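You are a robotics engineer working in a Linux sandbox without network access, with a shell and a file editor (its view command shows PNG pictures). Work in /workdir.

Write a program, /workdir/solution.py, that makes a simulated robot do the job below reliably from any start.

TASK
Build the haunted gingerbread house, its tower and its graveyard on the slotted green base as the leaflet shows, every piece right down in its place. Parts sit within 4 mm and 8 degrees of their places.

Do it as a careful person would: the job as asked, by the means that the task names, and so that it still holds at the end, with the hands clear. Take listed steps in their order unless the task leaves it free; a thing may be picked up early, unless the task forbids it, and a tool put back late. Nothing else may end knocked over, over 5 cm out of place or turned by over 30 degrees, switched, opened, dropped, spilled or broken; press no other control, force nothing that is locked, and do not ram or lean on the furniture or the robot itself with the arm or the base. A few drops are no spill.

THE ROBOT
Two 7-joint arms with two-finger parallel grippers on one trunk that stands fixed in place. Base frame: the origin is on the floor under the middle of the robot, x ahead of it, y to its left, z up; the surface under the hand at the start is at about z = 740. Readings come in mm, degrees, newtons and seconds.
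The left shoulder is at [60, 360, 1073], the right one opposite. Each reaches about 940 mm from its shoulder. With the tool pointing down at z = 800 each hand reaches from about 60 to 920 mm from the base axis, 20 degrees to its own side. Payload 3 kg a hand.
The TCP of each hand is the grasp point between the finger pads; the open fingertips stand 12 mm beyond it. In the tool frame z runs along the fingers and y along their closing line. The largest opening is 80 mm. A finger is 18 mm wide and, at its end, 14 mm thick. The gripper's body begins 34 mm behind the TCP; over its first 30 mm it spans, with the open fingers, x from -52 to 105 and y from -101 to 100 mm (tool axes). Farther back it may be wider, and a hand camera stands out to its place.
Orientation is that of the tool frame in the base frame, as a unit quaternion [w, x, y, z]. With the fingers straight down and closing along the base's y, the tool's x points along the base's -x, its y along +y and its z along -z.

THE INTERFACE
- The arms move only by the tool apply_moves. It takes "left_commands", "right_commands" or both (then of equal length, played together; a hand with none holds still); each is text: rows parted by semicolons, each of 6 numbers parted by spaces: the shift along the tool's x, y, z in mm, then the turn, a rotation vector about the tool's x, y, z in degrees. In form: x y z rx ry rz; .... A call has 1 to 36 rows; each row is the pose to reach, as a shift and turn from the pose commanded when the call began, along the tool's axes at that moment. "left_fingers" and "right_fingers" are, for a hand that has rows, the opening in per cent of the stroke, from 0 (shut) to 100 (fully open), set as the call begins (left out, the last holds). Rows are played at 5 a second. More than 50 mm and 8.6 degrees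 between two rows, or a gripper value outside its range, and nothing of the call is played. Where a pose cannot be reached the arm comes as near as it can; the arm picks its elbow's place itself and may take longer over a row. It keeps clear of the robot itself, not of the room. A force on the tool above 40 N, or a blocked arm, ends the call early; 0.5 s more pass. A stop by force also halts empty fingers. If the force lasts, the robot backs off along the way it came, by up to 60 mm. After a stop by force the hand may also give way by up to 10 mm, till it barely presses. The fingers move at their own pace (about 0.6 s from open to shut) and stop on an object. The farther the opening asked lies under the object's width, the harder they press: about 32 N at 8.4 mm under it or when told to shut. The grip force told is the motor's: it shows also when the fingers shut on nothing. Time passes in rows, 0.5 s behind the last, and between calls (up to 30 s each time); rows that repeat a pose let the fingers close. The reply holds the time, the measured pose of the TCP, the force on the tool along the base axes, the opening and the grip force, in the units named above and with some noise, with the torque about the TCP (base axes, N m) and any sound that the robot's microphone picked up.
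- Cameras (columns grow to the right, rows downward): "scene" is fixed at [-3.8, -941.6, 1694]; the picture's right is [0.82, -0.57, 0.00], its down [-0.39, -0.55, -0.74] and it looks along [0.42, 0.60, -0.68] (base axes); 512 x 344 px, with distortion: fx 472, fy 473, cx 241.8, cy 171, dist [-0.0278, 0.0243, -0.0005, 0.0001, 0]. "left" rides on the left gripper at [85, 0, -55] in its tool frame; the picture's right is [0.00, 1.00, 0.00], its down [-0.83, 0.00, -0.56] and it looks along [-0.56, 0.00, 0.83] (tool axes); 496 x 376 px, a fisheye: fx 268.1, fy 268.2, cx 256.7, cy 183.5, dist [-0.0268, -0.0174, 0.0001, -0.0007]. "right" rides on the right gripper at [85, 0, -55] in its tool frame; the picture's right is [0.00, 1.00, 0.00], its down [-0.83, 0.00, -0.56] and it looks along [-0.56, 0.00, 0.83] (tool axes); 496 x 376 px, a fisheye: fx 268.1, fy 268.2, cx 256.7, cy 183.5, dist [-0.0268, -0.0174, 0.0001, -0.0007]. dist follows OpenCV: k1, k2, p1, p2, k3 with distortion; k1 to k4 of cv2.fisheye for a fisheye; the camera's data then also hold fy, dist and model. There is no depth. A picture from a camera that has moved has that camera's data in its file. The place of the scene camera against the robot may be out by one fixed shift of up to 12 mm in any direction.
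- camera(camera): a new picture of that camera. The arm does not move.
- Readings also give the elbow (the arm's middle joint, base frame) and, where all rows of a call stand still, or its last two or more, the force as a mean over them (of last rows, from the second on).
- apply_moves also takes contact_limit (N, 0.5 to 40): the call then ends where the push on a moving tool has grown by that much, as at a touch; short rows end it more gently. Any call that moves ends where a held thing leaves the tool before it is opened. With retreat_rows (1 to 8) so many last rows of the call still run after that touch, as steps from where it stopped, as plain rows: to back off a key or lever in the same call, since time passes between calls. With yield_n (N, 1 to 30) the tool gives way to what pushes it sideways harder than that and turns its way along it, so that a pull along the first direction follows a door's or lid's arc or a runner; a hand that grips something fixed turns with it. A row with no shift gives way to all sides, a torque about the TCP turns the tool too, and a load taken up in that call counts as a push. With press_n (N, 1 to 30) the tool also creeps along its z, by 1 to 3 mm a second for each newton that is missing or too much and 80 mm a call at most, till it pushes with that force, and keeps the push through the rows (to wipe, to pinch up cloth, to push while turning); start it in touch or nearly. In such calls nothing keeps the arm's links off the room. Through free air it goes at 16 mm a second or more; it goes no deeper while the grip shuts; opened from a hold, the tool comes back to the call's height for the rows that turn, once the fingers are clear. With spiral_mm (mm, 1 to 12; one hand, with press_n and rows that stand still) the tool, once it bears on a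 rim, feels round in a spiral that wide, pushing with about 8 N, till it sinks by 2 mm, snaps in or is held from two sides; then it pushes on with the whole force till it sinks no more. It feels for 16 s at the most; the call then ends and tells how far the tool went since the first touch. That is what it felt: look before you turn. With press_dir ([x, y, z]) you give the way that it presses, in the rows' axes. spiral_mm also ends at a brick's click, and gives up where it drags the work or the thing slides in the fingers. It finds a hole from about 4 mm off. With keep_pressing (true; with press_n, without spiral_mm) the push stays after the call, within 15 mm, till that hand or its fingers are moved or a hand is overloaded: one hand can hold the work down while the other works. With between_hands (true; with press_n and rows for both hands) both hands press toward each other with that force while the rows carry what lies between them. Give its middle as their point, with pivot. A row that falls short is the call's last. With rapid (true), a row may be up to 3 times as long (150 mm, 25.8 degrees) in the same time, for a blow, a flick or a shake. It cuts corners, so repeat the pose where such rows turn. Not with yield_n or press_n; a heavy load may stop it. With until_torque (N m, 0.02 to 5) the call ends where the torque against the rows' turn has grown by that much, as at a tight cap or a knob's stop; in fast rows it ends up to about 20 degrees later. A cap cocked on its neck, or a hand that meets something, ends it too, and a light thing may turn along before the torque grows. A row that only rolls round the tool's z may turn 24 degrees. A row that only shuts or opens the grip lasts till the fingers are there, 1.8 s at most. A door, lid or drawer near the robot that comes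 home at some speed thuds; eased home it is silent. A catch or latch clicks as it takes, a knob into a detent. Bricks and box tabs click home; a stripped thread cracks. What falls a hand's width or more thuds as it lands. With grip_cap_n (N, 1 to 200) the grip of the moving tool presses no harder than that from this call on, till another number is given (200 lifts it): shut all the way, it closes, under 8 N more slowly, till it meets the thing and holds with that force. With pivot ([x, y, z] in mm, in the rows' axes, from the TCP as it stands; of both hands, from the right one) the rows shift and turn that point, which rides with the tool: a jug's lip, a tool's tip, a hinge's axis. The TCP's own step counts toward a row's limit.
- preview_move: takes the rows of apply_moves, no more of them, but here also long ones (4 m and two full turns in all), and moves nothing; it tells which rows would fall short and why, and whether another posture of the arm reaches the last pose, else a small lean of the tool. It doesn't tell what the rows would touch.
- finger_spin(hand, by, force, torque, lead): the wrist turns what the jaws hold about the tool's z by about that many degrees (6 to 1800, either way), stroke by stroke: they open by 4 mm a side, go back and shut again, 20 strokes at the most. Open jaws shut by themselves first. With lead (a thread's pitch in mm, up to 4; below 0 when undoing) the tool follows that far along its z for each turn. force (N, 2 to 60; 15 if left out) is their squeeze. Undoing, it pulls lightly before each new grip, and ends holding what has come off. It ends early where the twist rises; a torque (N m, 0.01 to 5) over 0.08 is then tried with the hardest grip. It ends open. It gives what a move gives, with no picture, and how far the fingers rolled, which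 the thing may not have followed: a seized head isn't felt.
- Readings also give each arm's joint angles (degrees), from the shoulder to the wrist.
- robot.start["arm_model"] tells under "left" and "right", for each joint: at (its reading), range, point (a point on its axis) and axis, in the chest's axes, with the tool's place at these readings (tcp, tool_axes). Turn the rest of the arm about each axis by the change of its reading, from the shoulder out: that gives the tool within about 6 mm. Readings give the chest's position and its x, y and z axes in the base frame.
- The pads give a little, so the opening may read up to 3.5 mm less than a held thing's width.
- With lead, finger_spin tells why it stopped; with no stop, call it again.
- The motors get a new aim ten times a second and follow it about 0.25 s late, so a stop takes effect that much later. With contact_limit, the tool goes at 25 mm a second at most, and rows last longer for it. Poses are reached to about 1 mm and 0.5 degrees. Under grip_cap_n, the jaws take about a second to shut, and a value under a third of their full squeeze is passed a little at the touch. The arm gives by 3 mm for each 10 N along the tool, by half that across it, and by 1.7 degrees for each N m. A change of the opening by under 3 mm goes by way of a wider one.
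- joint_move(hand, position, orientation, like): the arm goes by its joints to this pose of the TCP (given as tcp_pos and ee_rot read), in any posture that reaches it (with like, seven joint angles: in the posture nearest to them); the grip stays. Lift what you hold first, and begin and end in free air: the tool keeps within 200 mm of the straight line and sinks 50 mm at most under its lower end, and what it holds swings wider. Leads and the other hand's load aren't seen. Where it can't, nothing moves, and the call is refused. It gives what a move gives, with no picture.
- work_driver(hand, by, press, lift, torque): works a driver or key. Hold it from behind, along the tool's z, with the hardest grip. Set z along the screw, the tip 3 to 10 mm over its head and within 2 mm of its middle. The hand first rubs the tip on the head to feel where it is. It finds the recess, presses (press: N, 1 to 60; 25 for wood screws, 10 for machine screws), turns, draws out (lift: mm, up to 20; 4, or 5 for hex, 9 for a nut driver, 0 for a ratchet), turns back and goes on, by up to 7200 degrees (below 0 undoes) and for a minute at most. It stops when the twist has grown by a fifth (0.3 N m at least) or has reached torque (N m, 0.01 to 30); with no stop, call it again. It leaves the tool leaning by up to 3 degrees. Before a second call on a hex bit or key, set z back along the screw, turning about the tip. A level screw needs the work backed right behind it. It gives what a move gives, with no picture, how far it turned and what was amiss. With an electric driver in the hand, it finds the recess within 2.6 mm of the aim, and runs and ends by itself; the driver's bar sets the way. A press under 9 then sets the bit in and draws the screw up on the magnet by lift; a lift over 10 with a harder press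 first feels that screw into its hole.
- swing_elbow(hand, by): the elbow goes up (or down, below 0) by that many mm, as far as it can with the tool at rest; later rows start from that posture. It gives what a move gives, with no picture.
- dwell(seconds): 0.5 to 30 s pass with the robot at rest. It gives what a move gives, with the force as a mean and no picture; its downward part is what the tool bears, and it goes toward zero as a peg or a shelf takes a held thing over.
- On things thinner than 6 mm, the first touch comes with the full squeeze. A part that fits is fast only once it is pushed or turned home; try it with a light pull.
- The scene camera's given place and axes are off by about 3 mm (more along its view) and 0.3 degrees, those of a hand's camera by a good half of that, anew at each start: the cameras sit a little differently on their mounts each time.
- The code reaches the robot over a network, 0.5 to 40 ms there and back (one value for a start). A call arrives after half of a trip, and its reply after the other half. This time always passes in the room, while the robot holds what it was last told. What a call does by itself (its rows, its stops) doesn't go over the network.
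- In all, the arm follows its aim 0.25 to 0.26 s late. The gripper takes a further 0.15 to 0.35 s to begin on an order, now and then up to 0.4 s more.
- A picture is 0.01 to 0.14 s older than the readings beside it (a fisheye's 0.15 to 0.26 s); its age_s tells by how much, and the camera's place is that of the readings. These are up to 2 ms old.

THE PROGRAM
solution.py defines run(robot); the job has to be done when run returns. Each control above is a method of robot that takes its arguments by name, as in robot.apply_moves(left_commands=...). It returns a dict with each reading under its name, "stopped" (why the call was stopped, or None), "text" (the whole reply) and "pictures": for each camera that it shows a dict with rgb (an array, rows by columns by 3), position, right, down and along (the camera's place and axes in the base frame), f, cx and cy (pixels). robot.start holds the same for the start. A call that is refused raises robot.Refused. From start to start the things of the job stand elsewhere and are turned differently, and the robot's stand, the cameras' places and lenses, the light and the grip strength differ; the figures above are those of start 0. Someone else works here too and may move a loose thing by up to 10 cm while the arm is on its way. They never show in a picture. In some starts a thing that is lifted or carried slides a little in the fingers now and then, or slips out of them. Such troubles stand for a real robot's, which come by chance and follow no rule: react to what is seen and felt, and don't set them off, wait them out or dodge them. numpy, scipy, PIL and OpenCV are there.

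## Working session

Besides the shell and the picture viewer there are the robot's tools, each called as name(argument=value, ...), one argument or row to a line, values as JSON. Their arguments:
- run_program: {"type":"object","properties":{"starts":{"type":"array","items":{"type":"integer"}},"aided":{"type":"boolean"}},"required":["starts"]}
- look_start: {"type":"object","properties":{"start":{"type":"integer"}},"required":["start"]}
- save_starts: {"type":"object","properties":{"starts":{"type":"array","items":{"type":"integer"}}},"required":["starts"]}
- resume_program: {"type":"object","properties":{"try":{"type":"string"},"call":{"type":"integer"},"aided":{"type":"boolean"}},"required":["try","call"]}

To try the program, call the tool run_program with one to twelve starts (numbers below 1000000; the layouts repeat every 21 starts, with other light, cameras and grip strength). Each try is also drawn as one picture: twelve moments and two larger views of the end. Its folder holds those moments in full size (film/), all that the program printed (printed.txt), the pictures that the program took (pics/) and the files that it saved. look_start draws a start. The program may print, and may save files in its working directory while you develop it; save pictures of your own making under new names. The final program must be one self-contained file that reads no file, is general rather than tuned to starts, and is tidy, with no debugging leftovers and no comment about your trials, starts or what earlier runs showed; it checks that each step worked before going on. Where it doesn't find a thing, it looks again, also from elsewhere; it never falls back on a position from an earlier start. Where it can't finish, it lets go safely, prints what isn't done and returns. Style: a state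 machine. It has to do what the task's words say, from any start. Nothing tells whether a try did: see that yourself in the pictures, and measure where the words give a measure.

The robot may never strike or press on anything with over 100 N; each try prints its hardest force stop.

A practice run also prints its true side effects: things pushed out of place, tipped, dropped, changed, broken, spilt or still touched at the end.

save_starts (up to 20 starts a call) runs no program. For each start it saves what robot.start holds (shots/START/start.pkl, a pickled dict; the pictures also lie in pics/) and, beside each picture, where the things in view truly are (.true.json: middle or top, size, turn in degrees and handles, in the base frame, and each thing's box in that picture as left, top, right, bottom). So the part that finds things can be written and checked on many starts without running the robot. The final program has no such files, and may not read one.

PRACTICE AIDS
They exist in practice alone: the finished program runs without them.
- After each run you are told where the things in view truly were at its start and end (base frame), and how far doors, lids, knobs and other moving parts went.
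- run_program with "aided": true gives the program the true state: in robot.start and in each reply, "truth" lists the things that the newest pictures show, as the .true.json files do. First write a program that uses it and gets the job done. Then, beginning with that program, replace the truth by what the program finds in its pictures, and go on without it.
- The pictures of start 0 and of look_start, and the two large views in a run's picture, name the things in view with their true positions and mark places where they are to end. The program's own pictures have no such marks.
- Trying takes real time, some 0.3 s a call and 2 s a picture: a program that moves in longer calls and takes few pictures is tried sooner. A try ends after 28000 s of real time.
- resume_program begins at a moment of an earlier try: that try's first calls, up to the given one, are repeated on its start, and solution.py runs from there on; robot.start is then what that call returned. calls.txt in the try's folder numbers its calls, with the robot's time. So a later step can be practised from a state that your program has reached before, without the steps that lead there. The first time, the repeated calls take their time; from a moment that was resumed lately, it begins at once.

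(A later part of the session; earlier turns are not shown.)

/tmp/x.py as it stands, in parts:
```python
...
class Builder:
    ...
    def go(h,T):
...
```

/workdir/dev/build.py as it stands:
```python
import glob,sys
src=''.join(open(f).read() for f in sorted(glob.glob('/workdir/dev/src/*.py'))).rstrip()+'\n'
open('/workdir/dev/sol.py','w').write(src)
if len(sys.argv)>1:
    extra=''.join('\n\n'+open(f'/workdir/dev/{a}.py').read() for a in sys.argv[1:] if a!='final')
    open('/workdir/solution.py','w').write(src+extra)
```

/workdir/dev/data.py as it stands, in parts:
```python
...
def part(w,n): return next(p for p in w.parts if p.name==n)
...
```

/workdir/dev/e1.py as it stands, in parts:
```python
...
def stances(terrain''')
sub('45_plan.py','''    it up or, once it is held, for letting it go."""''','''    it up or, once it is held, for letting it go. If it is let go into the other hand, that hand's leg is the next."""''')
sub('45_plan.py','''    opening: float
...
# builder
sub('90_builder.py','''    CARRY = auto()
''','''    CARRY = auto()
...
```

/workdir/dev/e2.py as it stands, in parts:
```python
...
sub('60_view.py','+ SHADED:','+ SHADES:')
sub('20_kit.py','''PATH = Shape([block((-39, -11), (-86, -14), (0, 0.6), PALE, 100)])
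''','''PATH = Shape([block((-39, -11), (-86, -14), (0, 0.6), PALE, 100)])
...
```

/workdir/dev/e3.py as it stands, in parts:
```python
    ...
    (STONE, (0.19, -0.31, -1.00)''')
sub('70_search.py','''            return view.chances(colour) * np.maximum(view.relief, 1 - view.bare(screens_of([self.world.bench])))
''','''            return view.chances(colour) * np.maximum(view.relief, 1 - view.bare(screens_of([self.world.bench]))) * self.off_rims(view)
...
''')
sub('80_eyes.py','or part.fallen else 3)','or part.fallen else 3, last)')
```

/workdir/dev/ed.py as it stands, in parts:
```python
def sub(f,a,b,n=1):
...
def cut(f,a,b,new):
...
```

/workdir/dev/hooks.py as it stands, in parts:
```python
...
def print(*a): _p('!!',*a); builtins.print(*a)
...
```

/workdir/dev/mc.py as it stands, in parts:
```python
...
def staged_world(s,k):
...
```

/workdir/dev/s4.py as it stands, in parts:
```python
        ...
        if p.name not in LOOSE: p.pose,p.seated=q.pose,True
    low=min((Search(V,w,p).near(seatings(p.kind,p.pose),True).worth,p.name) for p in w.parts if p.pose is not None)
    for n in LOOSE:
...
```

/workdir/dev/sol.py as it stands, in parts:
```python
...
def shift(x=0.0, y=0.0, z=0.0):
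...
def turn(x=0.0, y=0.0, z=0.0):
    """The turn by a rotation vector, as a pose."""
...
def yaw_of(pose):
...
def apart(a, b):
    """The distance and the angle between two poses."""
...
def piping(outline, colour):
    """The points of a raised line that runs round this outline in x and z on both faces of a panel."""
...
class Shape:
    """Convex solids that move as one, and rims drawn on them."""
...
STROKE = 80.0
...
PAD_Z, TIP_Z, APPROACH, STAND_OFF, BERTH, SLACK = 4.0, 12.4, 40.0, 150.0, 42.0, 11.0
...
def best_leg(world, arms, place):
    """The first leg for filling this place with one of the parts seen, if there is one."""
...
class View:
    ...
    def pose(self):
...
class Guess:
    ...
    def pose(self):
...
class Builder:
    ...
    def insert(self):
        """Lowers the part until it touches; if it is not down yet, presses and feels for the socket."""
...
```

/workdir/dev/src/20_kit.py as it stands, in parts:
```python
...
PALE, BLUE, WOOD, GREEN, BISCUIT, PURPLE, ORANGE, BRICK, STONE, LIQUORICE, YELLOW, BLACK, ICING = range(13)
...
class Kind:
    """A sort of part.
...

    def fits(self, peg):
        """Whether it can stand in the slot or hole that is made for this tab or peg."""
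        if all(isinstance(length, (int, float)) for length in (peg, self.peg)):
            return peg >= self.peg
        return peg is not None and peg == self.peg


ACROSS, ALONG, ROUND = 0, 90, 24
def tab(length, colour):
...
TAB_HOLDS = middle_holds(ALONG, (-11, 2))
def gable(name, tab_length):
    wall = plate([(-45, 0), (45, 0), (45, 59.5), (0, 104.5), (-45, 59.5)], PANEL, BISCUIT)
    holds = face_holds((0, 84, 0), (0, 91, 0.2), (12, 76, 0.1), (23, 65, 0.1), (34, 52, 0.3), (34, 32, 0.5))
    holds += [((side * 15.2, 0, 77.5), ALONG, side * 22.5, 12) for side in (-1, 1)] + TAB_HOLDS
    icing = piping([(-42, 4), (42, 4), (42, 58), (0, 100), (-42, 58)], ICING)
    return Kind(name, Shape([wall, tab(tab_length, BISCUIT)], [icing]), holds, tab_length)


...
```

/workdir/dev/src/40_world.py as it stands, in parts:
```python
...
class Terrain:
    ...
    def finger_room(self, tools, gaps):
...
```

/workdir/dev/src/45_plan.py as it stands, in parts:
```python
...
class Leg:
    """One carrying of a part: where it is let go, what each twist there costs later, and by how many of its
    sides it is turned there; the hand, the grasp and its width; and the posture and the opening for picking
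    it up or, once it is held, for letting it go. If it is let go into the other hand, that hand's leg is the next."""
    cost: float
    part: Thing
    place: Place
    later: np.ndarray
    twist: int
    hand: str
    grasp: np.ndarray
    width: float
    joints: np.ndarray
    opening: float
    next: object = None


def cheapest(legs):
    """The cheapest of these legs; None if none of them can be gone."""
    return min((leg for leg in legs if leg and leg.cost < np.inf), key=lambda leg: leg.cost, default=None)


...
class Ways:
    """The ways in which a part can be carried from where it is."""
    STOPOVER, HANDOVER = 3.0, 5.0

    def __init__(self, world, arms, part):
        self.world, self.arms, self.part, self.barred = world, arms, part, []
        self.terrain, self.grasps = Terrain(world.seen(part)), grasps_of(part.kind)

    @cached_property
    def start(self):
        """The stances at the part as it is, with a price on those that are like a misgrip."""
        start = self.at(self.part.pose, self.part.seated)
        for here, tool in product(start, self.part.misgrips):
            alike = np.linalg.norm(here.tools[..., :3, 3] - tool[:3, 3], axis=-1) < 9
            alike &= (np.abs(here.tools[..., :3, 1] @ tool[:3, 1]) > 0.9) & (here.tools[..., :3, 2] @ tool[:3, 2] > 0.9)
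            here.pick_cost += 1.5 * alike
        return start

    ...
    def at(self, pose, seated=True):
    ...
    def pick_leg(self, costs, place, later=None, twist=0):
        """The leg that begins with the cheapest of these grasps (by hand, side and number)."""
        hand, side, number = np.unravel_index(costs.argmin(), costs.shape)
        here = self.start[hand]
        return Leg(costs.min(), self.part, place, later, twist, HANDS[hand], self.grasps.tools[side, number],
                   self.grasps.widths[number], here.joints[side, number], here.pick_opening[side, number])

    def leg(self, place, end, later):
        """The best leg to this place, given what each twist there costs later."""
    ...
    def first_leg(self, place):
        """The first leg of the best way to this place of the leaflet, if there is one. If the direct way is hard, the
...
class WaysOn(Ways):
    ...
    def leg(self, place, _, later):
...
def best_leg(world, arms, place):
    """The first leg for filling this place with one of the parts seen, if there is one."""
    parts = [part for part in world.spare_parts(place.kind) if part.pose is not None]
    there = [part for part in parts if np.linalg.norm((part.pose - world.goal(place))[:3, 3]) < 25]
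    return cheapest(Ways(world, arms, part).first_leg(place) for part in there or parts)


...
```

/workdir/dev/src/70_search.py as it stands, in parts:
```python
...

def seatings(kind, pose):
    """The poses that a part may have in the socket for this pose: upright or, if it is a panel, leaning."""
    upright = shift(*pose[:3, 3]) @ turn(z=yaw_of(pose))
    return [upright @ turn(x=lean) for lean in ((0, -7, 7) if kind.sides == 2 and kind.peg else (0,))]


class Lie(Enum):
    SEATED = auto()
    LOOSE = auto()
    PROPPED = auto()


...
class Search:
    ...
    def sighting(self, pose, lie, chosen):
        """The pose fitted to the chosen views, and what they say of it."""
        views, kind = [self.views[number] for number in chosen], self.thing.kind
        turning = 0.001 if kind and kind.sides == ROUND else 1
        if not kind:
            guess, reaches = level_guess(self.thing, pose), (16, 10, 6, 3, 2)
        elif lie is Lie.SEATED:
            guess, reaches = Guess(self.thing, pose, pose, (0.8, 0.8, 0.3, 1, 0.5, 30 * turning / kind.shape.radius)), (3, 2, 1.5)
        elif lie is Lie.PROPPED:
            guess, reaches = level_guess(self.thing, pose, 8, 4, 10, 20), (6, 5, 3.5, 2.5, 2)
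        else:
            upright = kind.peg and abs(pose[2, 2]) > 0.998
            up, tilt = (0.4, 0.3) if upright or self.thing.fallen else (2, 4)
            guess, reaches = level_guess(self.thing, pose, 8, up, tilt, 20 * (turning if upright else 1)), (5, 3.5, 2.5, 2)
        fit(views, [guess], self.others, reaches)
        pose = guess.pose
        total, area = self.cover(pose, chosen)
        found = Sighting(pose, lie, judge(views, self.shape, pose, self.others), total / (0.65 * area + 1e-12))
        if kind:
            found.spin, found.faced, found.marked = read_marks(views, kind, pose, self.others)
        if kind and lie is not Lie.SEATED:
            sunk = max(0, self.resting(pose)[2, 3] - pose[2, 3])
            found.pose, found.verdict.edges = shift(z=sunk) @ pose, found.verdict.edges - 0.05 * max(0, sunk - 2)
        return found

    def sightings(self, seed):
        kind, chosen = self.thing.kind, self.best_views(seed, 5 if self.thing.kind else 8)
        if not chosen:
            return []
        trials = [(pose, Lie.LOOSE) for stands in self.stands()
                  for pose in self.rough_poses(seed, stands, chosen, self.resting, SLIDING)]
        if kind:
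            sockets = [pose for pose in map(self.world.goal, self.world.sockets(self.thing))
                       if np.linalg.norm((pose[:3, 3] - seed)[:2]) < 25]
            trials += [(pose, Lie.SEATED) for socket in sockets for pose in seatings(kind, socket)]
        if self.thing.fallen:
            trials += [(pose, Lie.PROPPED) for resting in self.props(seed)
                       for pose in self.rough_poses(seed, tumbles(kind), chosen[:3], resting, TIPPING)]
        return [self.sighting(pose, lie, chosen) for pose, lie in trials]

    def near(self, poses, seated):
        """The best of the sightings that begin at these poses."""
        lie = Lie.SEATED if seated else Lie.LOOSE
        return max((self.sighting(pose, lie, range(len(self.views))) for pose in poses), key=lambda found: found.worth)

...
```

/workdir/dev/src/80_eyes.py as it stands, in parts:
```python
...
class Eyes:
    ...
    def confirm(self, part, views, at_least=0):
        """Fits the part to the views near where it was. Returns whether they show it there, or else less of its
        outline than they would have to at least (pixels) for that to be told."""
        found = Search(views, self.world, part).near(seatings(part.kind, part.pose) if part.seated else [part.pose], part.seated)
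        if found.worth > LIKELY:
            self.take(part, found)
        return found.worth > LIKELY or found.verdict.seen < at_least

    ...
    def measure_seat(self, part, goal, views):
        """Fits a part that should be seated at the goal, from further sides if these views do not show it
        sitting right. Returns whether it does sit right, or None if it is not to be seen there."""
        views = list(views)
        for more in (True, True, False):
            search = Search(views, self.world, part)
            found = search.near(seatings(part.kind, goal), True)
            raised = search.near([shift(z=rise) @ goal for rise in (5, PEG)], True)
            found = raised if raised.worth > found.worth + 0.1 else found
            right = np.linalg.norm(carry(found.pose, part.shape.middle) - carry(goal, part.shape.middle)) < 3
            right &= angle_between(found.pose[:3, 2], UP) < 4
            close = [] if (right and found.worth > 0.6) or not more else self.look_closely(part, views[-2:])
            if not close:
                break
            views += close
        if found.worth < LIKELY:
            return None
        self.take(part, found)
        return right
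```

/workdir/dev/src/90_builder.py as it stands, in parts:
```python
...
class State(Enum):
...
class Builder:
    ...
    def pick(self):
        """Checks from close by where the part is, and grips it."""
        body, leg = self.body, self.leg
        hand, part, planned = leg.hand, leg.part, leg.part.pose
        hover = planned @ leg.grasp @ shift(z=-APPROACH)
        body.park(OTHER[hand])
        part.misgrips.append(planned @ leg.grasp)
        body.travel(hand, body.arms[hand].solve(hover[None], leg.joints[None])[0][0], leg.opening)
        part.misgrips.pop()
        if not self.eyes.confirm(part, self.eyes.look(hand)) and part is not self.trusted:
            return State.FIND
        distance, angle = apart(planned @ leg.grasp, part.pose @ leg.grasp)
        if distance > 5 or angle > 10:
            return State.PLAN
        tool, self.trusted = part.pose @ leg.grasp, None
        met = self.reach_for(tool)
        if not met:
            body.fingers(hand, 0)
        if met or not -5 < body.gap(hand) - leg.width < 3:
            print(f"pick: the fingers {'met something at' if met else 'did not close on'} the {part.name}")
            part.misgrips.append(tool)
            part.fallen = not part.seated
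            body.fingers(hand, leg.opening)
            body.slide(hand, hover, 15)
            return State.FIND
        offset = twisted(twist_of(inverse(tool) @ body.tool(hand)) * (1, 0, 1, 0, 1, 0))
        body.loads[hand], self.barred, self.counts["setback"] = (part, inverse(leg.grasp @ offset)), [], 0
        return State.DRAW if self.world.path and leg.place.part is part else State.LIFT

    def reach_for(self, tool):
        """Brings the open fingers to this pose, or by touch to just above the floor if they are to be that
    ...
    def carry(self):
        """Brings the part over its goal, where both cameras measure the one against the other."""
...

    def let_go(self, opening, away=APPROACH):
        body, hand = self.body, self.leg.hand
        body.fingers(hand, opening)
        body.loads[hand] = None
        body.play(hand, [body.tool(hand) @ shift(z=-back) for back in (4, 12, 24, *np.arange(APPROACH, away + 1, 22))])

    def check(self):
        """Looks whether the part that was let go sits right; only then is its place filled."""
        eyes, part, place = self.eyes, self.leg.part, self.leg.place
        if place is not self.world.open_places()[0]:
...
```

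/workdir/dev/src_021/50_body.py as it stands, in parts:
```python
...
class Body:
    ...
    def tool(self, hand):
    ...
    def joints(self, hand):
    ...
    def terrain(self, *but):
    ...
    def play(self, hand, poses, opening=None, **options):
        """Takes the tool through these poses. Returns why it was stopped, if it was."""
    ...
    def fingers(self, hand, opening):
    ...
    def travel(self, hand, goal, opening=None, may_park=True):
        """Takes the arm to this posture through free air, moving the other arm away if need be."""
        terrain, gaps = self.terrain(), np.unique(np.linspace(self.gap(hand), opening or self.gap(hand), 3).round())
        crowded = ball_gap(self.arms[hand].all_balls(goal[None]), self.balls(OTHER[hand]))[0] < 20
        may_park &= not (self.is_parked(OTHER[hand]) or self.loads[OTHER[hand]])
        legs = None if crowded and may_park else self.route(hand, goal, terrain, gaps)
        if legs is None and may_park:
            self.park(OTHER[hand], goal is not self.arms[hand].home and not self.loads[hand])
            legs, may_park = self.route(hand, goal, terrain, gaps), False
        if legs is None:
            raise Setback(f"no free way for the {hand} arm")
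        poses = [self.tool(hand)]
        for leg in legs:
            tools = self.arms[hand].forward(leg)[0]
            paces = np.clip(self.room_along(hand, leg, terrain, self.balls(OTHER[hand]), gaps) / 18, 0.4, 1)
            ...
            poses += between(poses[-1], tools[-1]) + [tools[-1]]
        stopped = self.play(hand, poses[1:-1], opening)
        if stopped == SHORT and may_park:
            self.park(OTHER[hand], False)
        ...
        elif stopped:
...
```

View /workdir/dev/a.png

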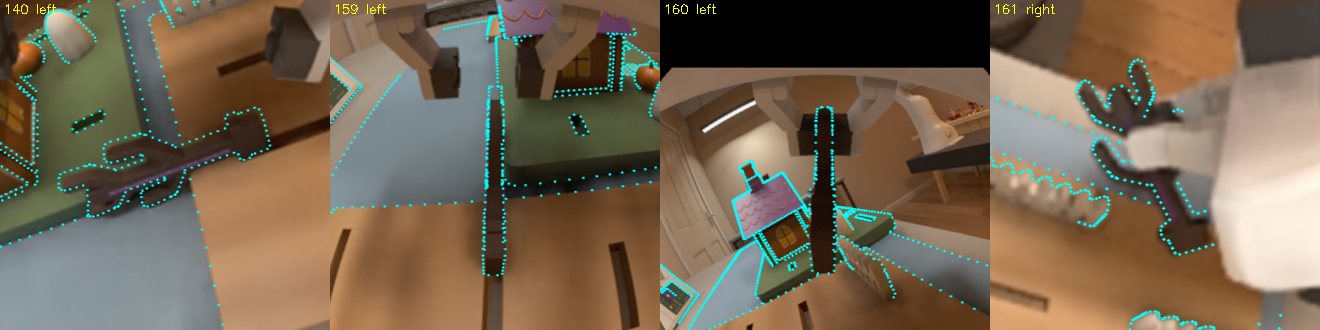

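```bash
cd /workdir/dev; export OMP_NUM_THREADS=1; cp -r src src_022; python - <<'E'
from ed import *
# no wedge hold; a seated panel may be tipped within its slot as it is gripped
sub('20_kit.py','''    holds += [((side * 15.2, 0, 77.5), ALONG, side * 22.5, 12) for side in (-1, 1)] + TAB_HOLDS
    icing = piping([(-42, 4), (42, 4), (42, 58), (0, 100), (-42, 58)], ICING)
    return Kind(name, Shape([wall, tab(tab_length, BISCUIT)], [icing]), holds, tab_length)''','''    icing = piping([(-42, 4), (42, 4), (42, 58), (0, 100), (-42, 58)], ICING)
    return Kind(name, Shape([wall, tab(tab_length, BISCUIT)], [icing]), holds + TAB_HOLDS, tab_length)''')
cut('70_search.py','def seatings(kind, pose):','class Lie(Enum)','')
sub('20_kit.py','''    def fits(self, peg):''','''    def seatings(self, pose):
        """The poses that it may have in the socket for this pose: upright or, if it is a panel, leaning."""
        upright = shift(*pose[:3, 3]) @ turn(z=yaw_of(pose))
        return [upright @ turn(x=lean) for lean in ((0, -7.5, 7.5) if self.sides == 2 and self.peg else (0,))]

    def fits(self, peg):''')
sub('70_search.py','for pose in seatings(kind, socket)]','for pose in kind.seatings(socket)]')
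sub('80_eyes.py','seatings(part.kind, part.pose)','part.kind.seatings(part.pose)')
sub('80_eyes.py','seatings(part.kind, goal)','part.kind.seatings(goal)')
f='45_plan.py'
sub(f,'''it up or, once it is held, for letting it go. If it is let go into the other hand, that hand's leg is the next."""''','''it up or, once it is held, for letting it go; and the seating into which the fingers tip it as they close, if they do.
    If it is let go into the other hand, that hand's leg is the next."""''')
sub(f,'''    opening: float
    next: object = None
''','''    opening: float
    seating: int
    next: object = None


def gripped_pose(part, seating):
    return part.kind.seatings(part.pose)[seating] if seating else part.pose
''')
sub(f,'''    """The ways in which a part can be carried from where it is."""
    STOPOVER, HANDOVER = 3.0, 5.0

    def __init__(self, world, arms, part):
        self.world, self.arms, self.part, self.barred = world, arms, part, []
''','''    """The ways in which a part can be carried from where it is, or from another seating in its socket."""
    STOPOVER, HANDOVER = 3.0, 5.0

    def __init__(self, world, arms, part, seating=0):
        self.world, self.arms, self.part, self.seating, self.barred = world, arms, part, seating, []
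''')
sub(f,"start = self.at(self.part.pose, self.part.seated)","start = self.at(gripped_pose(self.part, self.seating), self.part.seated)")
sub(f,'''                   self.grasps.widths[number], here.joints[side, number], here.pick_opening[side, number])''','''                   self.grasps.widths[number], here.joints[side, number],
                   min(STROKE, here.pick_opening[side, number] + 25 * bool(self.seating)), self.seating)''')
sub(f,'''    """The first leg for filling this place with one of the parts seen, if there is one."""''','''    """The first leg for filling this place with one of the parts seen, if there is one. A panel that is just out
    of reach is tipped towards the hand in its slot."""''')
sub(f,'''    return cheapest(Ways(world, arms, part).first_leg(place) for part in there or parts)''','''    return (cheapest(Ways(world, arms, part).first_leg(place) for part in there or parts)
            or cheapest(Ways(world, arms, part, seating).first_leg(place) for part in there or parts if part.seated
                        for seating in range(1, len(part.kind.seatings(part.pose)))))''')
f='90_builder.py'
sub(f,"hand, part, planned = leg.hand, leg.part, leg.part.pose\n        hover = planned @ leg.grasp @ shift(z=-APPROACH)","hand, part, planned = leg.hand, leg.part, gripped_pose(leg.part, leg.seating) @ leg.grasp\n        hover = planned @ shift(z=-APPROACH)")
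sub(f,"part.misgrips.append(planned @ leg.grasp)","part.misgrips.append(planned)")
sub(f,'''        distance, angle = apart(planned @ leg.grasp, part.pose @ leg.grasp)
        if distance > 5 or angle > 10:
            return State.PLAN
        tool, self.trusted = part.pose @ leg.grasp, None
        met = self.reach_for(tool)
''','''        tool = gripped_pose(part, leg.seating) @ leg.grasp
        distance, angle = apart(planned, tool)
        if distance > 5 or angle > 10:
            return State.PLAN
        met, self.trusted = self.reach_for(tool), None
''')
sub(f,'''    def let_go(self, opening, away=APPROACH):
        body, hand = self.body, self.leg.hand
        body.fingers(hand, opening)
        body.loads[hand] = None
        body.play(hand, [body.tool(hand) @ shift(z=-back) for back in (4, 12, 24, *np.arange(APPROACH, away + 1, 22))])
''','''    def let_go(self, opening, away=APPROACH):
        """Opens the fingers and draws them back, at least so far and until no piece of the part is between them."""
        body, hand = self.body, self.leg.hand
        skin = carry(body.loads[hand][1], self.leg.part.shape.skin)
        away = max(away, TIP_Z + 8 - skin[np.abs(skin[:, 0]) < 14, 2].min(initial=0))
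        body.fingers(hand, opening)
        body.loads[hand] = None
        body.play(hand, [body.tool(hand) @ shift(z=-back) for back in (4, 12, *np.linspace(24, away, 1 + int(away / 20)))])
''')
sub('70_search.py','''        lie = Lie.SEATED if seated else Lie.LOOSE
        return max((self.sighting(pose, lie, range(len(self.views))) for pose in poses), key=lambda found: found.worth)''','''        lies = [Lie.SEATED] if seated else [Lie.LOOSE] + [Lie.PROPPED] * self.thing.fallen
        return max((self.sighting(pose, lie, range(len(self.views))) for pose, lie in product(poses, lies)),
                   key=lambda found: found.worth)''')
sub('70_search.py','''found.pose, found.verdict.edges = shift(z=sunk) @ pose, found''','''found.pose, found.verdict.edges = shift(z=min(sunk, 2)) @ pose, found''')
sub('50_body.py','''        stopped = self.play(hand, poses[1:-1], opening)
''','''        tight = np.min([terrain.finger_room(np.array(poses), gap) for gap in gaps], axis=0) < 4
        begin = 1 + (tight.argmin() if len(gaps) > 1 and tight[0] else 0)
        stopped = self.play(hand, poses[1:begin]) or self.play(hand, poses[begin:-1] or poses[-1:], opening)
''')
E
grep -n "slant\|seatings(" src/*.py; sed -i 's/seatings(p.kind,p.pose)/p.kind.seatings(p.pose)/' s4.py
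```

```text
src/20_kit.py:14:    holds: places for the pads, as (middle, heading of the closing line, its slant, cost).
src/20_kit.py:30:    def seatings(self, pose):
src/30_arm.py:76:    for (middle, heading, slant, cost), lean in product(kind.holds, leans):
src/30_arm.py:78:            tool = shift(*middle) @ turn(y=slant) @ turn(z=heading) @ turn(y=lean) @ DOWN @ shift(-x, 0, -z)
src/40_world.py:244:        slant = np.degrees(np.arcsin(np.abs(tools[:, 2, 1]).clip(0, 1)))
src/40_world.py:245:        cost += np.where(slant < 30, (slant / 12) ** 2, np.inf)
src/45_plan.py:22:    return part.kind.seatings(part.pose)[seating] if seating else part.pose
src/45_plan.py:223:                        for seating in range(1, len(part.kind.seatings(part.pose)))))
src/70_search.py:248:            trials += [(pose, Lie.SEATED) for socket in sockets for pose in kind.seatings(socket)]
src/80_eyes.py:166:        found = Search(views, self.world, part).near(part.kind.seatings(part.pose) if part.seated else [part.pose], part.seated)
src/80_eyes.py:273:            found = search.near(part.kind.seatings(goal), True)
```

```bash
cd /workdir/dev; export OMP_NUM_THREADS=1; python build.py hooks; free -m; cat /sys/fs/cgroup/memory.max 2>/dev/null; cat > /tmp/f.py <<'E'
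import sys; sys.path.insert(0,'/workdir/dev')
from mc import *
w,A=staged_world(3,2); pl=w.places[2]; t=time.time(); l=best_leg(w,A,pl); print(l.cost,l.hand,l.seating,l.opening,l.width,l.place.on,time.time()-t)
E
python /tmp/f.py; ls -la --time-style=full-iso /workdir/runs/020*/dbg.txt /workdir/runs/020*/pics/000_scene.png | awk '{print $7,$9}'; df -h /workdir | tail -1
```

```text
               total        used        free      shared  buff/cache   available
Mem:            3987         358        3547          13         313        3629
Swap:              0           0           0
2.5136888418399668 left 2 50.0 7.0 base 1.8561394214630127
04:40:02.604702995 /workdir/runs/020_start100/dbg.txt
00:00:00.000000000 /workdir/runs/020_start100/pics/000_scene.png
04:22:28.448664466 /workdir/runs/020_start104/dbg.txt
00:00:00.000000000 /workdir/runs/020_start104/pics/000_scene.png
04:26:35.676673502 /workdir/runs/020_start88/dbg.txt
00:00:00.000000000 /workdir/runs/020_start88/pics/000_scene.png
04:24:03.672667947 /workdir/runs/020_start92/dbg.txt
00:00:00.000000000 /workdir/runs/020_start92/pics/000_scene.png
04:21:23.700662100 /workdir/runs/020_start94/dbg.txt
00:00:00.000000000 /workdir/runs/020_start94/pics/000_scene.png
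04:35:36.092693254 /workdir/runs/020_start95/dbg.txt
00:00:00.000000000 /workdir/runs/020_start95/pics/000_scene.png
/dev/vda        252G  2.9G   79G   4% /
```

run_program(
  starts=[129,121,124,109,113,117,118,125],
)

```text
start 129: the program ran to its end; ended at 1557 s after 784 calls; force stops 0; side effects: none; picture: runs/023_start129/film.png
truly, at the start (base frame, mm): slotted garden base middle [800.0, -47.0, 760.0], turned 3.0 degrees; door gable middle [790.0, 123.0, 813.0], turned -90.0 degrees; window gable middle [880.0, 123.0, 813.0], turned -90.0 degrees; side wall middle [735.0, 123.0, 789.0], turned -90.0 degrees; side wall middle [790.0, 228.0, 789.0], turned -90.0 degrees; biscuit tree middle [880.0, 228.0, 805.0], turned -90.0 degrees; fence middle [680.0, 123.0, 775.0], turned -90.0 degrees; fence middle [735.0, 228.0, 775.0], turned -90.0 degrees; gravestone middle [668.0, -287.0, 778.0], turned -90.0 degrees; gravestone middle [668.0, -345.0, 778.0], turned -90.0 degrees; gravestone middle [668.0, -403.0, 778.0], turned -90.0 degrees; chocolate roof middle [816.0, -518.0, 783.0], turned 97.0 degrees; chimney middle [769.0, -210.0, 769.0], turned -126.0 degrees; wide tower drum middle [940.0, -236.0, 783.0], turned 133.0 degrees; slim tower drum middle [715.0, -522.0, 756.0], turned -180.0 degrees; spire middle [854.0, -247.0, 781.0], turned 153.0 degrees
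truly, at the end (base frame, mm): slotted garden base middle [703.0, -95.0, 760.0], turned -90.0 degrees; door gable middle [698.0, -70.0, 817.0], turned -90.0 degrees; window gable middle [775.0, -70.0, 817.0], turned -90.0 degrees; side wall middle [732.0, -112.0, 793.0], turned 0.0 degrees; side wall middle [733.0, -29.0, 793.0], turned 0.0 degrees; biscuit tree middle [743.0, 14.0, 809.0], turned -90.0 degrees; fence middle [627.0, -164.0, 779.0], turned -90.0 degrees; fence middle [627.0, -5.0, 779.0], turned -90.0 degrees; gravestone middle [667.0, -164.0, 782.0], turned 90.0 degrees; gravestone middle [667.0, -127.0, 782.0], turned 90.0 degrees; gravestone middle [667.0, -203.0, 782.0], turned -90.0 degrees; chocolate roof middle [740.0, -70.0, 859.0], turned 90.0 degrees; chimney middle [739.0, -70.0, 903.0], turned 90.0 degrees; wide tower drum middle [744.0, -167.0, 790.0], turned -92.0 degrees; slim tower drum middle [745.0, -167.0, 836.0], turned -31.0 degrees; spire middle [744.0, -167.0, 880.0], turned 156.0 degrees
insert: the chimney stopped 11 mm short
insert: the chimney stopped 11 mm short
sim 1556 s, real 2014 s, cpu 218 s, mem 410 MB

start 121: the program ran to its end; ended at 1477 s after 742 calls; force stops 0; side effects: none; picture: runs/023_start121/film.png
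truly, at the start (base frame, mm): slotted garden base middle [786.0, 111.0, 760.0], turned 1.0 degrees; door gable middle [740.0, 273.0, 813.0], turned -90.0 degrees; window gable middle [830.0, 273.0, 813.0], turned -90.0 degrees; side wall middle [685.0, 273.0, 789.0], turned -90.0 degrees; side wall middle [740.0, 378.0, 789.0], turned -90.0 degrees; biscuit tree middle [830.0, 378.0, 805.0], turned -90.0 degrees; fence middle [630.0, 273.0, 775.0], turned -90.0 degrees; fence middle [685.0, 378.0, 775.0], turned -90.0 degrees; gravestone middle [618.0, -137.0, 778.0], turned -90.0 degrees; gravestone middle [618.0, -195.0, 778.0], turned -90.0 degrees; gravestone middle [618.0, -253.0, 778.0], turned -90.0 degrees; chocolate roof middle [872.0, -248.0, 783.0], turned 167.0 degrees; chimney middle [667.0, -386.0, 750.0], turned -108.0 degrees; wide tower drum middle [817.0, -130.0, 783.0], turned -25.0 degrees; slim tower drum middle [770.0, -67.0, 768.0], turned 165.0 degrees; spire middle [566.0, -173.0, 781.0], turned -112.0 degrees
truly, at the end (base frame, mm): slotted garden base middle [697.0, 56.0, 760.0], turned -90.0 degrees; door gable middle [692.0, 81.0, 817.0], turned -90.0 degrees; window gable middle [762.0, 82.0, 817.0], turned -90.0 degrees; side wall middle [727.0, 39.0, 793.0], turned 0.0 degrees; side wall middle [726.0, 123.0, 793.0], turned 0.0 degrees; biscuit tree middle [737.0, 166.0, 809.0], turned 90.0 degrees; fence middle [622.0, -14.0, 779.0], turned 90.0 degrees; fence middle [621.0, 145.0, 779.0], turned 89.0 degrees; gravestone middle [662.0, -52.0, 782.0], turned 90.0 degrees; gravestone middle [662.0, 25.0, 782.0], turned 90.0 degrees; gravestone middle [662.0, -14.0, 782.0], turned -90.0 degrees; chocolate roof middle [728.0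, 81.0, 858.0], turned -90.0 degrees; chimney middle [728.0, 82.0, 903.0], turned -90.0 degrees; wide tower drum middle [739.0, -15.0, 790.0], turned -1.0 degrees; slim tower drum middle [740.0, -16.0, 836.0], turned 90.0 degrees; spire middle [739.0, -16.0, 880.0], turned -126.0 degrees
carry: the left arm was stopped on its way: stopped in row 21 (left hand): the held thing left the tool; the commanded pose is now the measured one
sim 1477 s, real 1908 s, cpu 243 s, mem 406 MB

start 124: the program ran to its end; ended at 1352 s after 705 calls; force stops 0; side effects: none; picture: runs/023_start124/film.png
truly, at the start (base frame, mm): slotted garden base middle [710.0, -34.0, 760.0], turned -16.0 degrees; door gable middle [740.0, 173.0, 813.0], turned -90.0 degrees; window gable middle [830.0, 173.0, 813.0], turned -90.0 degrees; side wall middle [685.0, 173.0, 789.0], turned -90.0 degrees; side wall middle [740.0, 278.0, 789.0], turned -90.0 degrees; biscuit tree middle [830.0, 278.0, 805.0], turned -90.0 degrees; fence middle [630.0, 173.0, 775.0], turned -90.0 degrees; fence middle [685.0, 278.0, 775.0], turned -90.0 degrees; gravestone middle [618.0, -237.0, 778.0], turned -90.0 degrees; gravestone middle [618.0, -295.0, 778.0], turned -90.0 degrees; gravestone middle [618.0, -353.0, 778.0], turned -90.0 degrees; chocolate roof middle [858.0, -321.0, 788.0], turned 28.0 degrees; chimney middle [846.0, -189.0, 769.0], turned 33.0 degrees; wide tower drum middle [772.0, -477.0, 760.0], turned 176.0 degrees; slim tower drum middle [541.0, -297.0, 765.0], turned 142.0 degrees; spire middle [692.0, -468.0, 769.0], turned -106.0 degrees
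truly, at the end (base frame, mm): slotted garden base middle [630.0, -45.0, 760.0], turned -40.0 degrees; door gable middle [607.0, -33.0, 817.0], turned -40.0 degrees; side wall middle [597.0, 20.0, 793.0], turned 50.0 degrees; biscuit tree middle [570.0, 57.0, 809.0], turned -40.0 degrees; fence middle [635.0, -148.0, 779.0], turned 140.0 degrees; fence middle [511.0, -45.0, 779.0], turned 140.0 degrees; gravestone middle [631.0, -94.0, 782.0], turned -40.0 degrees; gravestone middle [690.0, -142.0, 782.0], turned 140.0 degrees; gravestone middle [660.0, -118.0, 782.0], turned -40.0 degrees; chocolate roof middle [630.0, -6.0, 858.0], turned 140.0 degrees; chimney middle [629.0, -6.0, 903.0], turned 50.0 degrees; wide tower drum middle [712.0, -58.0, 790.0], turned 113.0 degrees; slim tower drum middle [712.0, -58.0, 836.0], turned 141.0 degrees; spire middle [712.0, -58.0, 880.0], turned 58.0 degrees; meringue ghost middle [525.0, -1.0, 784.0], turned -36.0 degrees; sugar pumpkin middle [554.0, -33.0, 778.0], turned 158.0 degrees
pick: the fingers met something at the side wall
sim 1352 s, real 1695 s, cpu 232 s, mem 418 MB

start 109: the program ran to its end; ended at 1747 s after 807 calls; force stops 0; side effects: none; picture: runs/023_start109/film.png
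truly, at the start (base frame, mm): slotted garden base middle [730.0, -42.0, 760.0], turned -90.0 degrees; door gable middle [740.0, 173.0, 813.0], turned -90.0 degrees; window gable middle [830.0, 173.0, 813.0], turned -90.0 degrees; side wall middle [685.0, 173.0, 789.0], turned -90.0 degrees; side wall middle [740.0, 278.0, 789.0], turned -90.0 degrees; biscuit tree middle [830.0, 278.0, 805.0], turned -90.0 degrees; fence middle [630.0, 173.0, 775.0], turned -90.0 degrees; fence middle [685.0, 278.0, 775.0], turned -90.0 degrees; gravestone middle [618.0, -237.0, 778.0], turned -90.0 degrees; gravestone middle [618.0, -295.0, 778.0], turned -90.0 degrees; gravestone middle [618.0, -353.0, 778.0], turned -90.0 degrees; chocolate roof middle [900.0, -339.0, 783.0], turned 28.0 degrees; chimney middle [692.0, -428.0, 769.0], turned -126.0 degrees; wide tower drum middle [583.0, -161.0, 783.0], turned 174.0 degrees; slim tower drum middle [570.0, -324.0, 777.0], turned -92.0 degrees; spire middle [884.0, -98.0, 781.0], turned -24.0 degrees
truly, at the end (base frame, mm): slotted garden base middle [730.0, -42.0, 760.0], turned -90.0 degrees; door gable middle [725.0, -17.0, 817.0], turned -90.0 degrees; window gable middle [796.0, -17.0, 817.0], turned -90.0 degrees; side wall middle [760.0, -59.0, 793.0], turned 0.0 degrees; biscuit tree middle [770.0, 69.0, 809.0], turned -90.0 degrees; fence middle [654.0, -112.0, 779.0], turned -90.0 degrees; fence middle [654.0, 49.0, 779.0], turned 90.0 degrees; gravestone middle [695.0, -74.0, 782.0], turned -90.0 degrees; gravestone middle [694.0, -149.0, 782.0], turned 90.0 degrees; gravestone middle [694.0, -112.0, 782.0], turned -90.0 degrees; chocolate roof middle [761.0, -17.0, 858.0], turned 90.0 degrees; chimney middle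 [761.0, -17.0, 903.0], turned 90.0 degrees; wide tower drum middle [772.0, -113.0, 790.0], turned 89.0 degrees; slim tower drum middle [772.0, -114.0, 836.0], turned 179.0 degrees; spire middle [772.0, -114.0, 880.0], turned -96.0 degrees; meringue ghost middle [697.0, 66.0, 784.0], turned -88.0 degrees
sim 1747 s, real 2199 s, cpu 293 s, mem 375 MB

start 113: the program ran to its end; ended at 1167 s after 616 calls; force stops 0; side effects: none; picture: runs/023_start113/film.png
truly, at the start (base frame, mm): slotted garden base middle [680.0, 8.0, 760.0], turned -90.0 degrees; door gable middle [690.0, 223.0, 813.0], turned -90.0 degrees; window gable middle [780.0, 223.0, 813.0], turned -90.0 degrees; side wall middle [635.0, 223.0, 789.0], turned -90.0 degrees; side wall middle [690.0, 328.0, 789.0], turned -90.0 degrees; biscuit tree middle [780.0, 328.0, 805.0], turned -90.0 degrees; fence middle [580.0, 223.0, 775.0], turned -90.0 degrees; fence middle [635.0, 328.0, 775.0], turned -90.0 degrees; gravestone middle [568.0, -187.0, 778.0], turned -90.0 degrees; gravestone middle [568.0, -245.0, 778.0], turned -90.0 degrees; gravestone middle [568.0, -303.0, 778.0], turned -90.0 degrees; chocolate roof middle [820.0, -289.0, 783.0], turned 8.0 degrees; chimney middle [532.0, -203.0, 769.0], turned 175.0 degrees; wide tower drum middle [654.0, -404.0, 771.0], turned -165.0 degrees; slim tower drum middle [828.0, -44.0, 777.0], turned -88.0 degrees; spire middle [735.0, -195.0, 781.0], turned 9.0 degrees
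truly, at the end (base frame, mm): slotted garden base middle [680.0, 8.0, 760.0], turned -90.0 degrees; door gable middle [675.0, 33.0, 817.0], turned -90.0 degrees; window gable middle [746.0, 34.0, 817.0], turned -89.0 degrees; side wall middle [711.0, -8.0, 793.0], turned 0.0 degrees; side wall middle [710.0, 75.0, 793.0], turned 0.0 degrees; biscuit tree middle [720.0, 118.0, 809.0], turned -90.0 degrees; fence middle [604.0, 98.0, 779.0], turned -90.0 degrees; fence middle [604.0, -62.0, 779.0], turned 90.0 degrees; gravestone middle [644.0, -24.0, 782.0], turned -90.0 degrees; gravestone middle [644.0, -100.0, 782.0], turned 90.0 degrees; gravestone middle [644.0, -61.0, 782.0], turned -92.0 degrees; chocolate roof middle [713.0, 34.0, 859.0], turned 90.0 degrees; chimney middle [713.0, 34.0, 903.0], turned -179.0 degrees; wide tower drum middle [722.0, -63.0, 790.0], turned -89.0 degrees; slim tower drum middle [722.0, -62.0, 836.0], turned -179.0 degrees; spire middle [723.0, -62.0, 880.0], turned -119.0 degrees
check: the chimney does not sit right
sim 1167 s, real 1455 s, cpu 193 s, mem 362 MB

start 117: the program ran to its end; ended at 1746 s after 815 calls; force stops 0; side effects: none; picture: runs/023_start117/film.png
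truly, at the start (base frame, mm): slotted garden base middle [658.0, 6.0, 760.0], turned 78.0 degrees; door gable middle [640.0, 223.0, 813.0], turned -90.0 degrees; window gable middle [730.0, 223.0, 813.0], turned -90.0 degrees; side wall middle [585.0, 223.0, 789.0], turned -90.0 degrees; side wall middle [640.0, 328.0, 789.0], turned -90.0 degrees; biscuit tree middle [730.0, 328.0, 805.0], turned -90.0 degrees; fence middle [530.0, 223.0, 775.0], turned -90.0 degrees; fence middle [585.0, 328.0, 775.0], turned -90.0 degrees; gravestone middle [518.0, -187.0, 778.0], turned -90.0 degrees; gravestone middle [518.0, -245.0, 778.0], turned -90.0 degrees; gravestone middle [518.0, -303.0, 778.0], turned -90.0 degrees; chocolate roof middle [728.0, -254.0, 788.0], turned -90.0 degrees; chimney middle [743.0, -355.0, 769.0], turned -130.0 degrees; wide tower drum middle [477.0, -227.0, 783.0], turned 92.0 degrees; slim tower drum middle [494.0, 21.0, 777.0], turned 43.0 degrees; spire middle [641.0, -435.0, 754.0], turned 109.0 degrees
truly, at the end (base frame, mm): slotted garden base middle [658.0, 6.0, 760.0], turned 78.0 degrees; door gable middle [665.0, -20.0, 817.0], turned -102.0 degrees; window gable middle [579.0, -1.0, 818.0], turned -102.0 degrees; side wall middle [615.0, -47.0, 794.0], turned 168.0 degrees; biscuit tree middle [596.0, -93.0, 809.0], turned -102.0 degrees; fence middle [530.0, 223.0, 775.0], turned -90.0 degrees; fence middle [585.0, 328.0, 775.0], turned -90.0 degrees; gravestone middle [730.0, 212.0, 767.0], turned 89.0 degrees; gravestone middle [708.0, 67.0, 782.0], turned -102.0 degrees; chocolate roof middle [604.0, -3.0, 856.0], turned -103.0 degrees; chimney middle [614.0, -3.0, 899.0], turned 167.0 degrees; wide tower drum middle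 [631.0, 85.0, 790.0], turned 168.0 degrees; slim tower drum middle [631.0, 86.0, 836.0], turned -12.0 degrees; spire middle [631.0, 87.0, 880.0], turned 16.0 degrees; meringue ghost middle [668.0, -107.0, 784.0], turned 78.0 degrees; sugar pumpkin middle [683.0, -67.0, 778.0], turned -116.0 degrees
not done: step 8, gravestone
not done: step 9, fence
not done: step 9, fence
sim 1746 s, real 2184 s, cpu 316 s, mem 409 MB

start 118: the program ran to its end; ended at 1266 s after 584 calls; force stops 1, the hardest at 40 N; side effects: none; picture: runs/023_start118/film.png
truly, at the start (base frame, mm): slotted garden base middle [642.0, -58.0, 760.0], turned -173.0 degrees; door gable middle [690.0, 123.0, 813.0], turned -90.0 degrees; window gable middle [780.0, 123.0, 813.0], turned -90.0 degrees; side wall middle [635.0, 123.0, 789.0], turned -90.0 degrees; side wall middle [690.0, 228.0, 789.0], turned -90.0 degrees; biscuit tree middle [780.0, 228.0, 805.0], turned -90.0 degrees; fence middle [580.0, 123.0, 775.0], turned -90.0 degrees; fence middle [635.0, 228.0, 775.0], turned -90.0 degrees; gravestone middle [568.0, -287.0, 778.0], turned -90.0 degrees; gravestone middle [568.0, -345.0, 778.0], turned -90.0 degrees; gravestone middle [568.0, -403.0, 778.0], turned -90.0 degrees; chocolate roof middle [778.0, -326.0, 788.0], turned -93.0 degrees; chimney middle [501.0, -395.0, 757.0], turned -74.0 degrees; wide tower drum middle [789.0, -461.0, 783.0], turned -129.0 degrees; slim tower drum middle [889.0, -299.0, 756.0], turned -93.0 degrees; spire middle [582.0, -555.0, 754.0], turned -70.0 degrees
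truly, at the end (base frame, mm): slotted garden base middle [638.0, -59.0, 760.0], turned -174.0 degrees; door gable middle [663.0, -51.0, 817.0], turned -174.0 degrees; window gable middle [671.0, -121.0, 817.0], turned 6.0 degrees; side wall middle [625.0, -90.0, 793.0], turned -84.0 degrees; biscuit tree middle [779.0, 226.0, 805.0], turned -91.0 degrees; fence middle [578.0, 123.0, 775.0], turned -91.0 degrees; fence middle [634.0, 227.0, 775.0], turned -91.0 degrees; gravestone middle [562.0, -287.0, 778.0], turned -91.0 degrees; gravestone middle [562.0, -345.0, 778.0], turned -91.0 degrees; gravestone middle [561.0, -403.0, 778.0], turned -91.0 degrees; chocolate roof middle [667.0, -84.0, 858.0], turned -174.0 degrees; chimney middle [498.0, -394.0, 757.0], turned -82.0 degrees; wide tower drum middle [572.0, -109.0, 790.0], turned 97.0 degrees; slim tower drum middle [572.0, -109.0, 846.0], turned 110.0 degrees; spire middle [571.0, -110.0, 899.0], turned -149.0 degrees; meringue ghost middle [803.0, -234.0, 776.0], turned -59.0 degrees
insert: the spire stopped 19 mm short
insert: the spire stopped 19 mm short
insert: the spire stopped 19 mm short
insert: the spire stopped 19 mm short
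insert: the spire stopped 20 mm short
insert: the spire stopped 20 mm short
pick: the right arm was stopped on its way: stopped in row 10 (right hand): the force on the tool passed its limit at 40 N (the readings are from after the stop); the commanded pose is now the measured one
insert: the spire stopped 19 mm short
insert: the spire stopped 19 mm short
insert: the spire stopped 21 mm short
insert: the spire stopped 18 mm short
insert: the spire stopped 19 mm short
insert: the spire stopped 20 mm short
insert: the spire stopped 20 mm short
insert: the spire stopped 19 mm short
insert: the spire stopped 20 mm short
insert: the spire stopped 19 mm short
insert: the spire stopped 19 mm short
insert: the spire stopped 19 mm short
not done: step 6, spire
not done: step 6, chimney
not done: step 7, pumpkin
not done: step 7, ghost
not done: step 7, tree
not done: step 8, gravestone
not done: step 8, gravestone
not done: step 8, gravestone
not done: step 9, fence
not done: step 9, fence
sim 1266 s, real 1706 s, cpu 282 s, mem 369 MB

start 125: the program ran to its end; ended at 1027 s after 539 calls; force stops 0; side effects: none; picture: runs/023_start125/film.png
truly, at the start (base frame, mm): slotted garden base middle [730.0, -42.0, 760.0], turned -90.0 degrees; door gable middle [740.0, 173.0, 813.0], turned -90.0 degrees; window gable middle [830.0, 173.0, 813.0], turned -90.0 degrees; side wall middle [685.0, 173.0, 789.0], turned -90.0 degrees; side wall middle [740.0, 278.0, 789.0], turned -90.0 degrees; biscuit tree middle [830.0, 278.0, 805.0], turned -90.0 degrees; fence middle [630.0, 173.0, 775.0], turned -90.0 degrees; fence middle [685.0, 278.0, 775.0], turned -90.0 degrees; gravestone middle [618.0, -237.0, 778.0], turned -90.0 degrees; gravestone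 middle [618.0, -295.0, 778.0], turned -90.0 degrees; gravestone middle [618.0, -353.0, 778.0], turned -90.0 degrees; chocolate roof middle [914.0, -340.0, 783.0], turned 161.0 degrees; chimney middle [590.0, -112.0, 769.0], turned -1.0 degrees; wide tower drum middle [889.0, -213.0, 783.0], turned -15.0 degrees; slim tower drum middle [545.0, -218.0, 765.0], turned -137.0 degrees; spire middle [792.0, -328.0, 781.0], turned 59.0 degrees
truly, at the end (base frame, mm): slotted garden base middle [730.0, -44.0, 760.0], turned -90.0 degrees; door gable middle [724.0, -20.0, 817.0], turned -90.0 degrees; window gable middle [795.0, -20.0, 817.0], turned -90.0 degrees; side wall middle [760.0, -61.0, 793.0], turned -1.0 degrees; side wall middle [760.0, 22.0, 793.0], turned -1.0 degrees; biscuit tree middle [770.0, 66.0, 809.0], turned -90.0 degrees; fence middle [654.0, -115.0, 779.0], turned -90.0 degrees; fence middle [653.0, 46.0, 779.0], turned 90.0 degrees; gravestone middle [694.0, -76.0, 782.0], turned -90.0 degrees; gravestone middle [694.0, -152.0, 782.0], turned 91.0 degrees; gravestone middle [694.0, -115.0, 782.0], turned -91.0 degrees; chocolate roof middle [760.0, -20.0, 858.0], turned -90.0 degrees; chimney middle [760.0, -20.0, 903.0], turned 180.0 degrees; wide tower drum middle [772.0, -116.0, 790.0], turned 90.0 degrees; slim tower drum middle [772.0, -116.0, 836.0], turned -179.0 degrees; spire middle [771.0, -116.0, 880.0], turned 161.0 degrees
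lift: the roof has left the fingers
sim 1026 s, real 1262 s, cpu 142 s, mem 371 MB
```

```bash
cd /workdir/runs; ls 023_start129 023_start129/film; ls 023_start129/pics | tail -4; cat 023_start129/printed.txt; cd /workdir/dev; python ml.py 023
```

```text
023_start129:
calls.txt
dbg.txt
film
film.png
log.pkl
pics
printed.txt
snaps.pkl
solution.py

023_start129/film:
00_0s.png
01_41s.png
02_98s.png
03_156s.png
04_228s.png
05_334s.png
06_536s.png
07_746s.png
08_986s.png
09_1155s.png
10_1357s.png
11_1557s.png
837_right.json
837_right.png
840_right.json
840_right.png
insert: the chimney stopped 11 mm short
insert: the chimney stopped 11 mm short
sim 1556 s, real 2014 s, cpu 218 s, mem 410 MB
023_start109 35 inserts 1 spirals
   spire p25 [0,3,2,-3,-1,0] e0.85  rel [-1,0,1]
   spire p33 [-5,-2,1,-4,2,0] e0.87  rel [0,-1,-1]
   spire p37 [-6,0,3,2,2,0] e0.86  rel [-1,0,1]
   spire p41 [1,-1,0,-4,-3,0] e0.78  rel [1,0,0]
   spire p45 [-1,1,0,4,2,0] e0.82  rel [1,-2,0]
   spire p49 [-2,0,0,-2,4,0] e0.86  rel [2,0,0]
   spire p53 [-2,0,0,4,2,0] e0.86  rel [0,0,0]
   spire p55 [0,0,0,2,-4,0] e0.88  rel [0,0,0]
   spire p57 [-2,0,-2,-2,6,0] e0.85  rel [0,0,0]
   wide d p92 [0,0,0,0,0,2] e0.65 spiral rel [2,0,0]
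   chimne p107 [0,-1,1,-9,0,0] e0.77  rel [-1,0,2]
023_start113 20 inserts 1 spirals
   side w p27 [-3,1,0,0,0,0] e0.55  rel [0,0,0]
   chimne p71 [-2,0,0,-8,0,-1] e0.79 spiral rel [-4,-2,3]
023_start117 22 inserts 4 spirals
   spire p60 [3,1,-1,4,-3,0] e0.80 spiral rel [3,0,0]
   pumpki p70 [0,1,-1,8,0,0] e0.79 spiral rel [0,0,1]
   pumpki p79 [0,0,0,0,0,0] e0.69 spiral rel [1,1,1]
   graves p115 [0,0,0,0,0,0] e0.79 spiral rel [-5,2,-4]
023_start118 13 inserts 0 spirals
   
023_start121 24 inserts 2 spirals
   side w p55 [-1,-1,1,-1,0,0] e0.78 spiral rel [0,-1,1]
   tree p112 [0,-2,2,-5,0,0] e0.78  rel [-1,-1,0]
   fence p139 [1,1,0,1,0,0] e0.76 spiral rel [1,-2,0]
   fence p148 [0,2,-4,1,0,0] e0.77  rel [0,0,0]
023_start124 21 inserts 3 spirals
   side w p49 [1,0,-3,0,0,0] e0.65  rel [0,0,0]
   spire p85 [-1,1,0,6,1,0] e0.83 spiral rel [0,2,0]
   pumpki p95 [0,1,0,7,-2,0] e0.86 spiral rel [0,0,0]
   pumpki p100 [0,-1,0,0,0,0] e0.81 spiral rel [1,-9,-1]
023_start125 17 inserts 1 spirals
   side w p27 [-4,1,-1,0,1,0] e0.56 spiral rel [0,-1,0]
   roof p46 [3,1,-4,0,-2,0] e0.91  rel [0,-1,0]
   tree p82 [0,0,-10,0,1,0] e0.73  rel [0,0,-1]
023_start129 23 inserts 2 spirals
   chimne p24 [0,0,0,0,-8,0] e0.78  rel [0,0,1]
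   chimne p93 [0,0,1,0,-6,0] e0.75  rel [0,0,3]
   pumpki p100 [-1,0,0,0,1,0] e0.61 spiral rel [-3,1,2]
   fence p161 [-1,0,0,0,0,0] e0.59 spiral rel [-6,-1,1]
```

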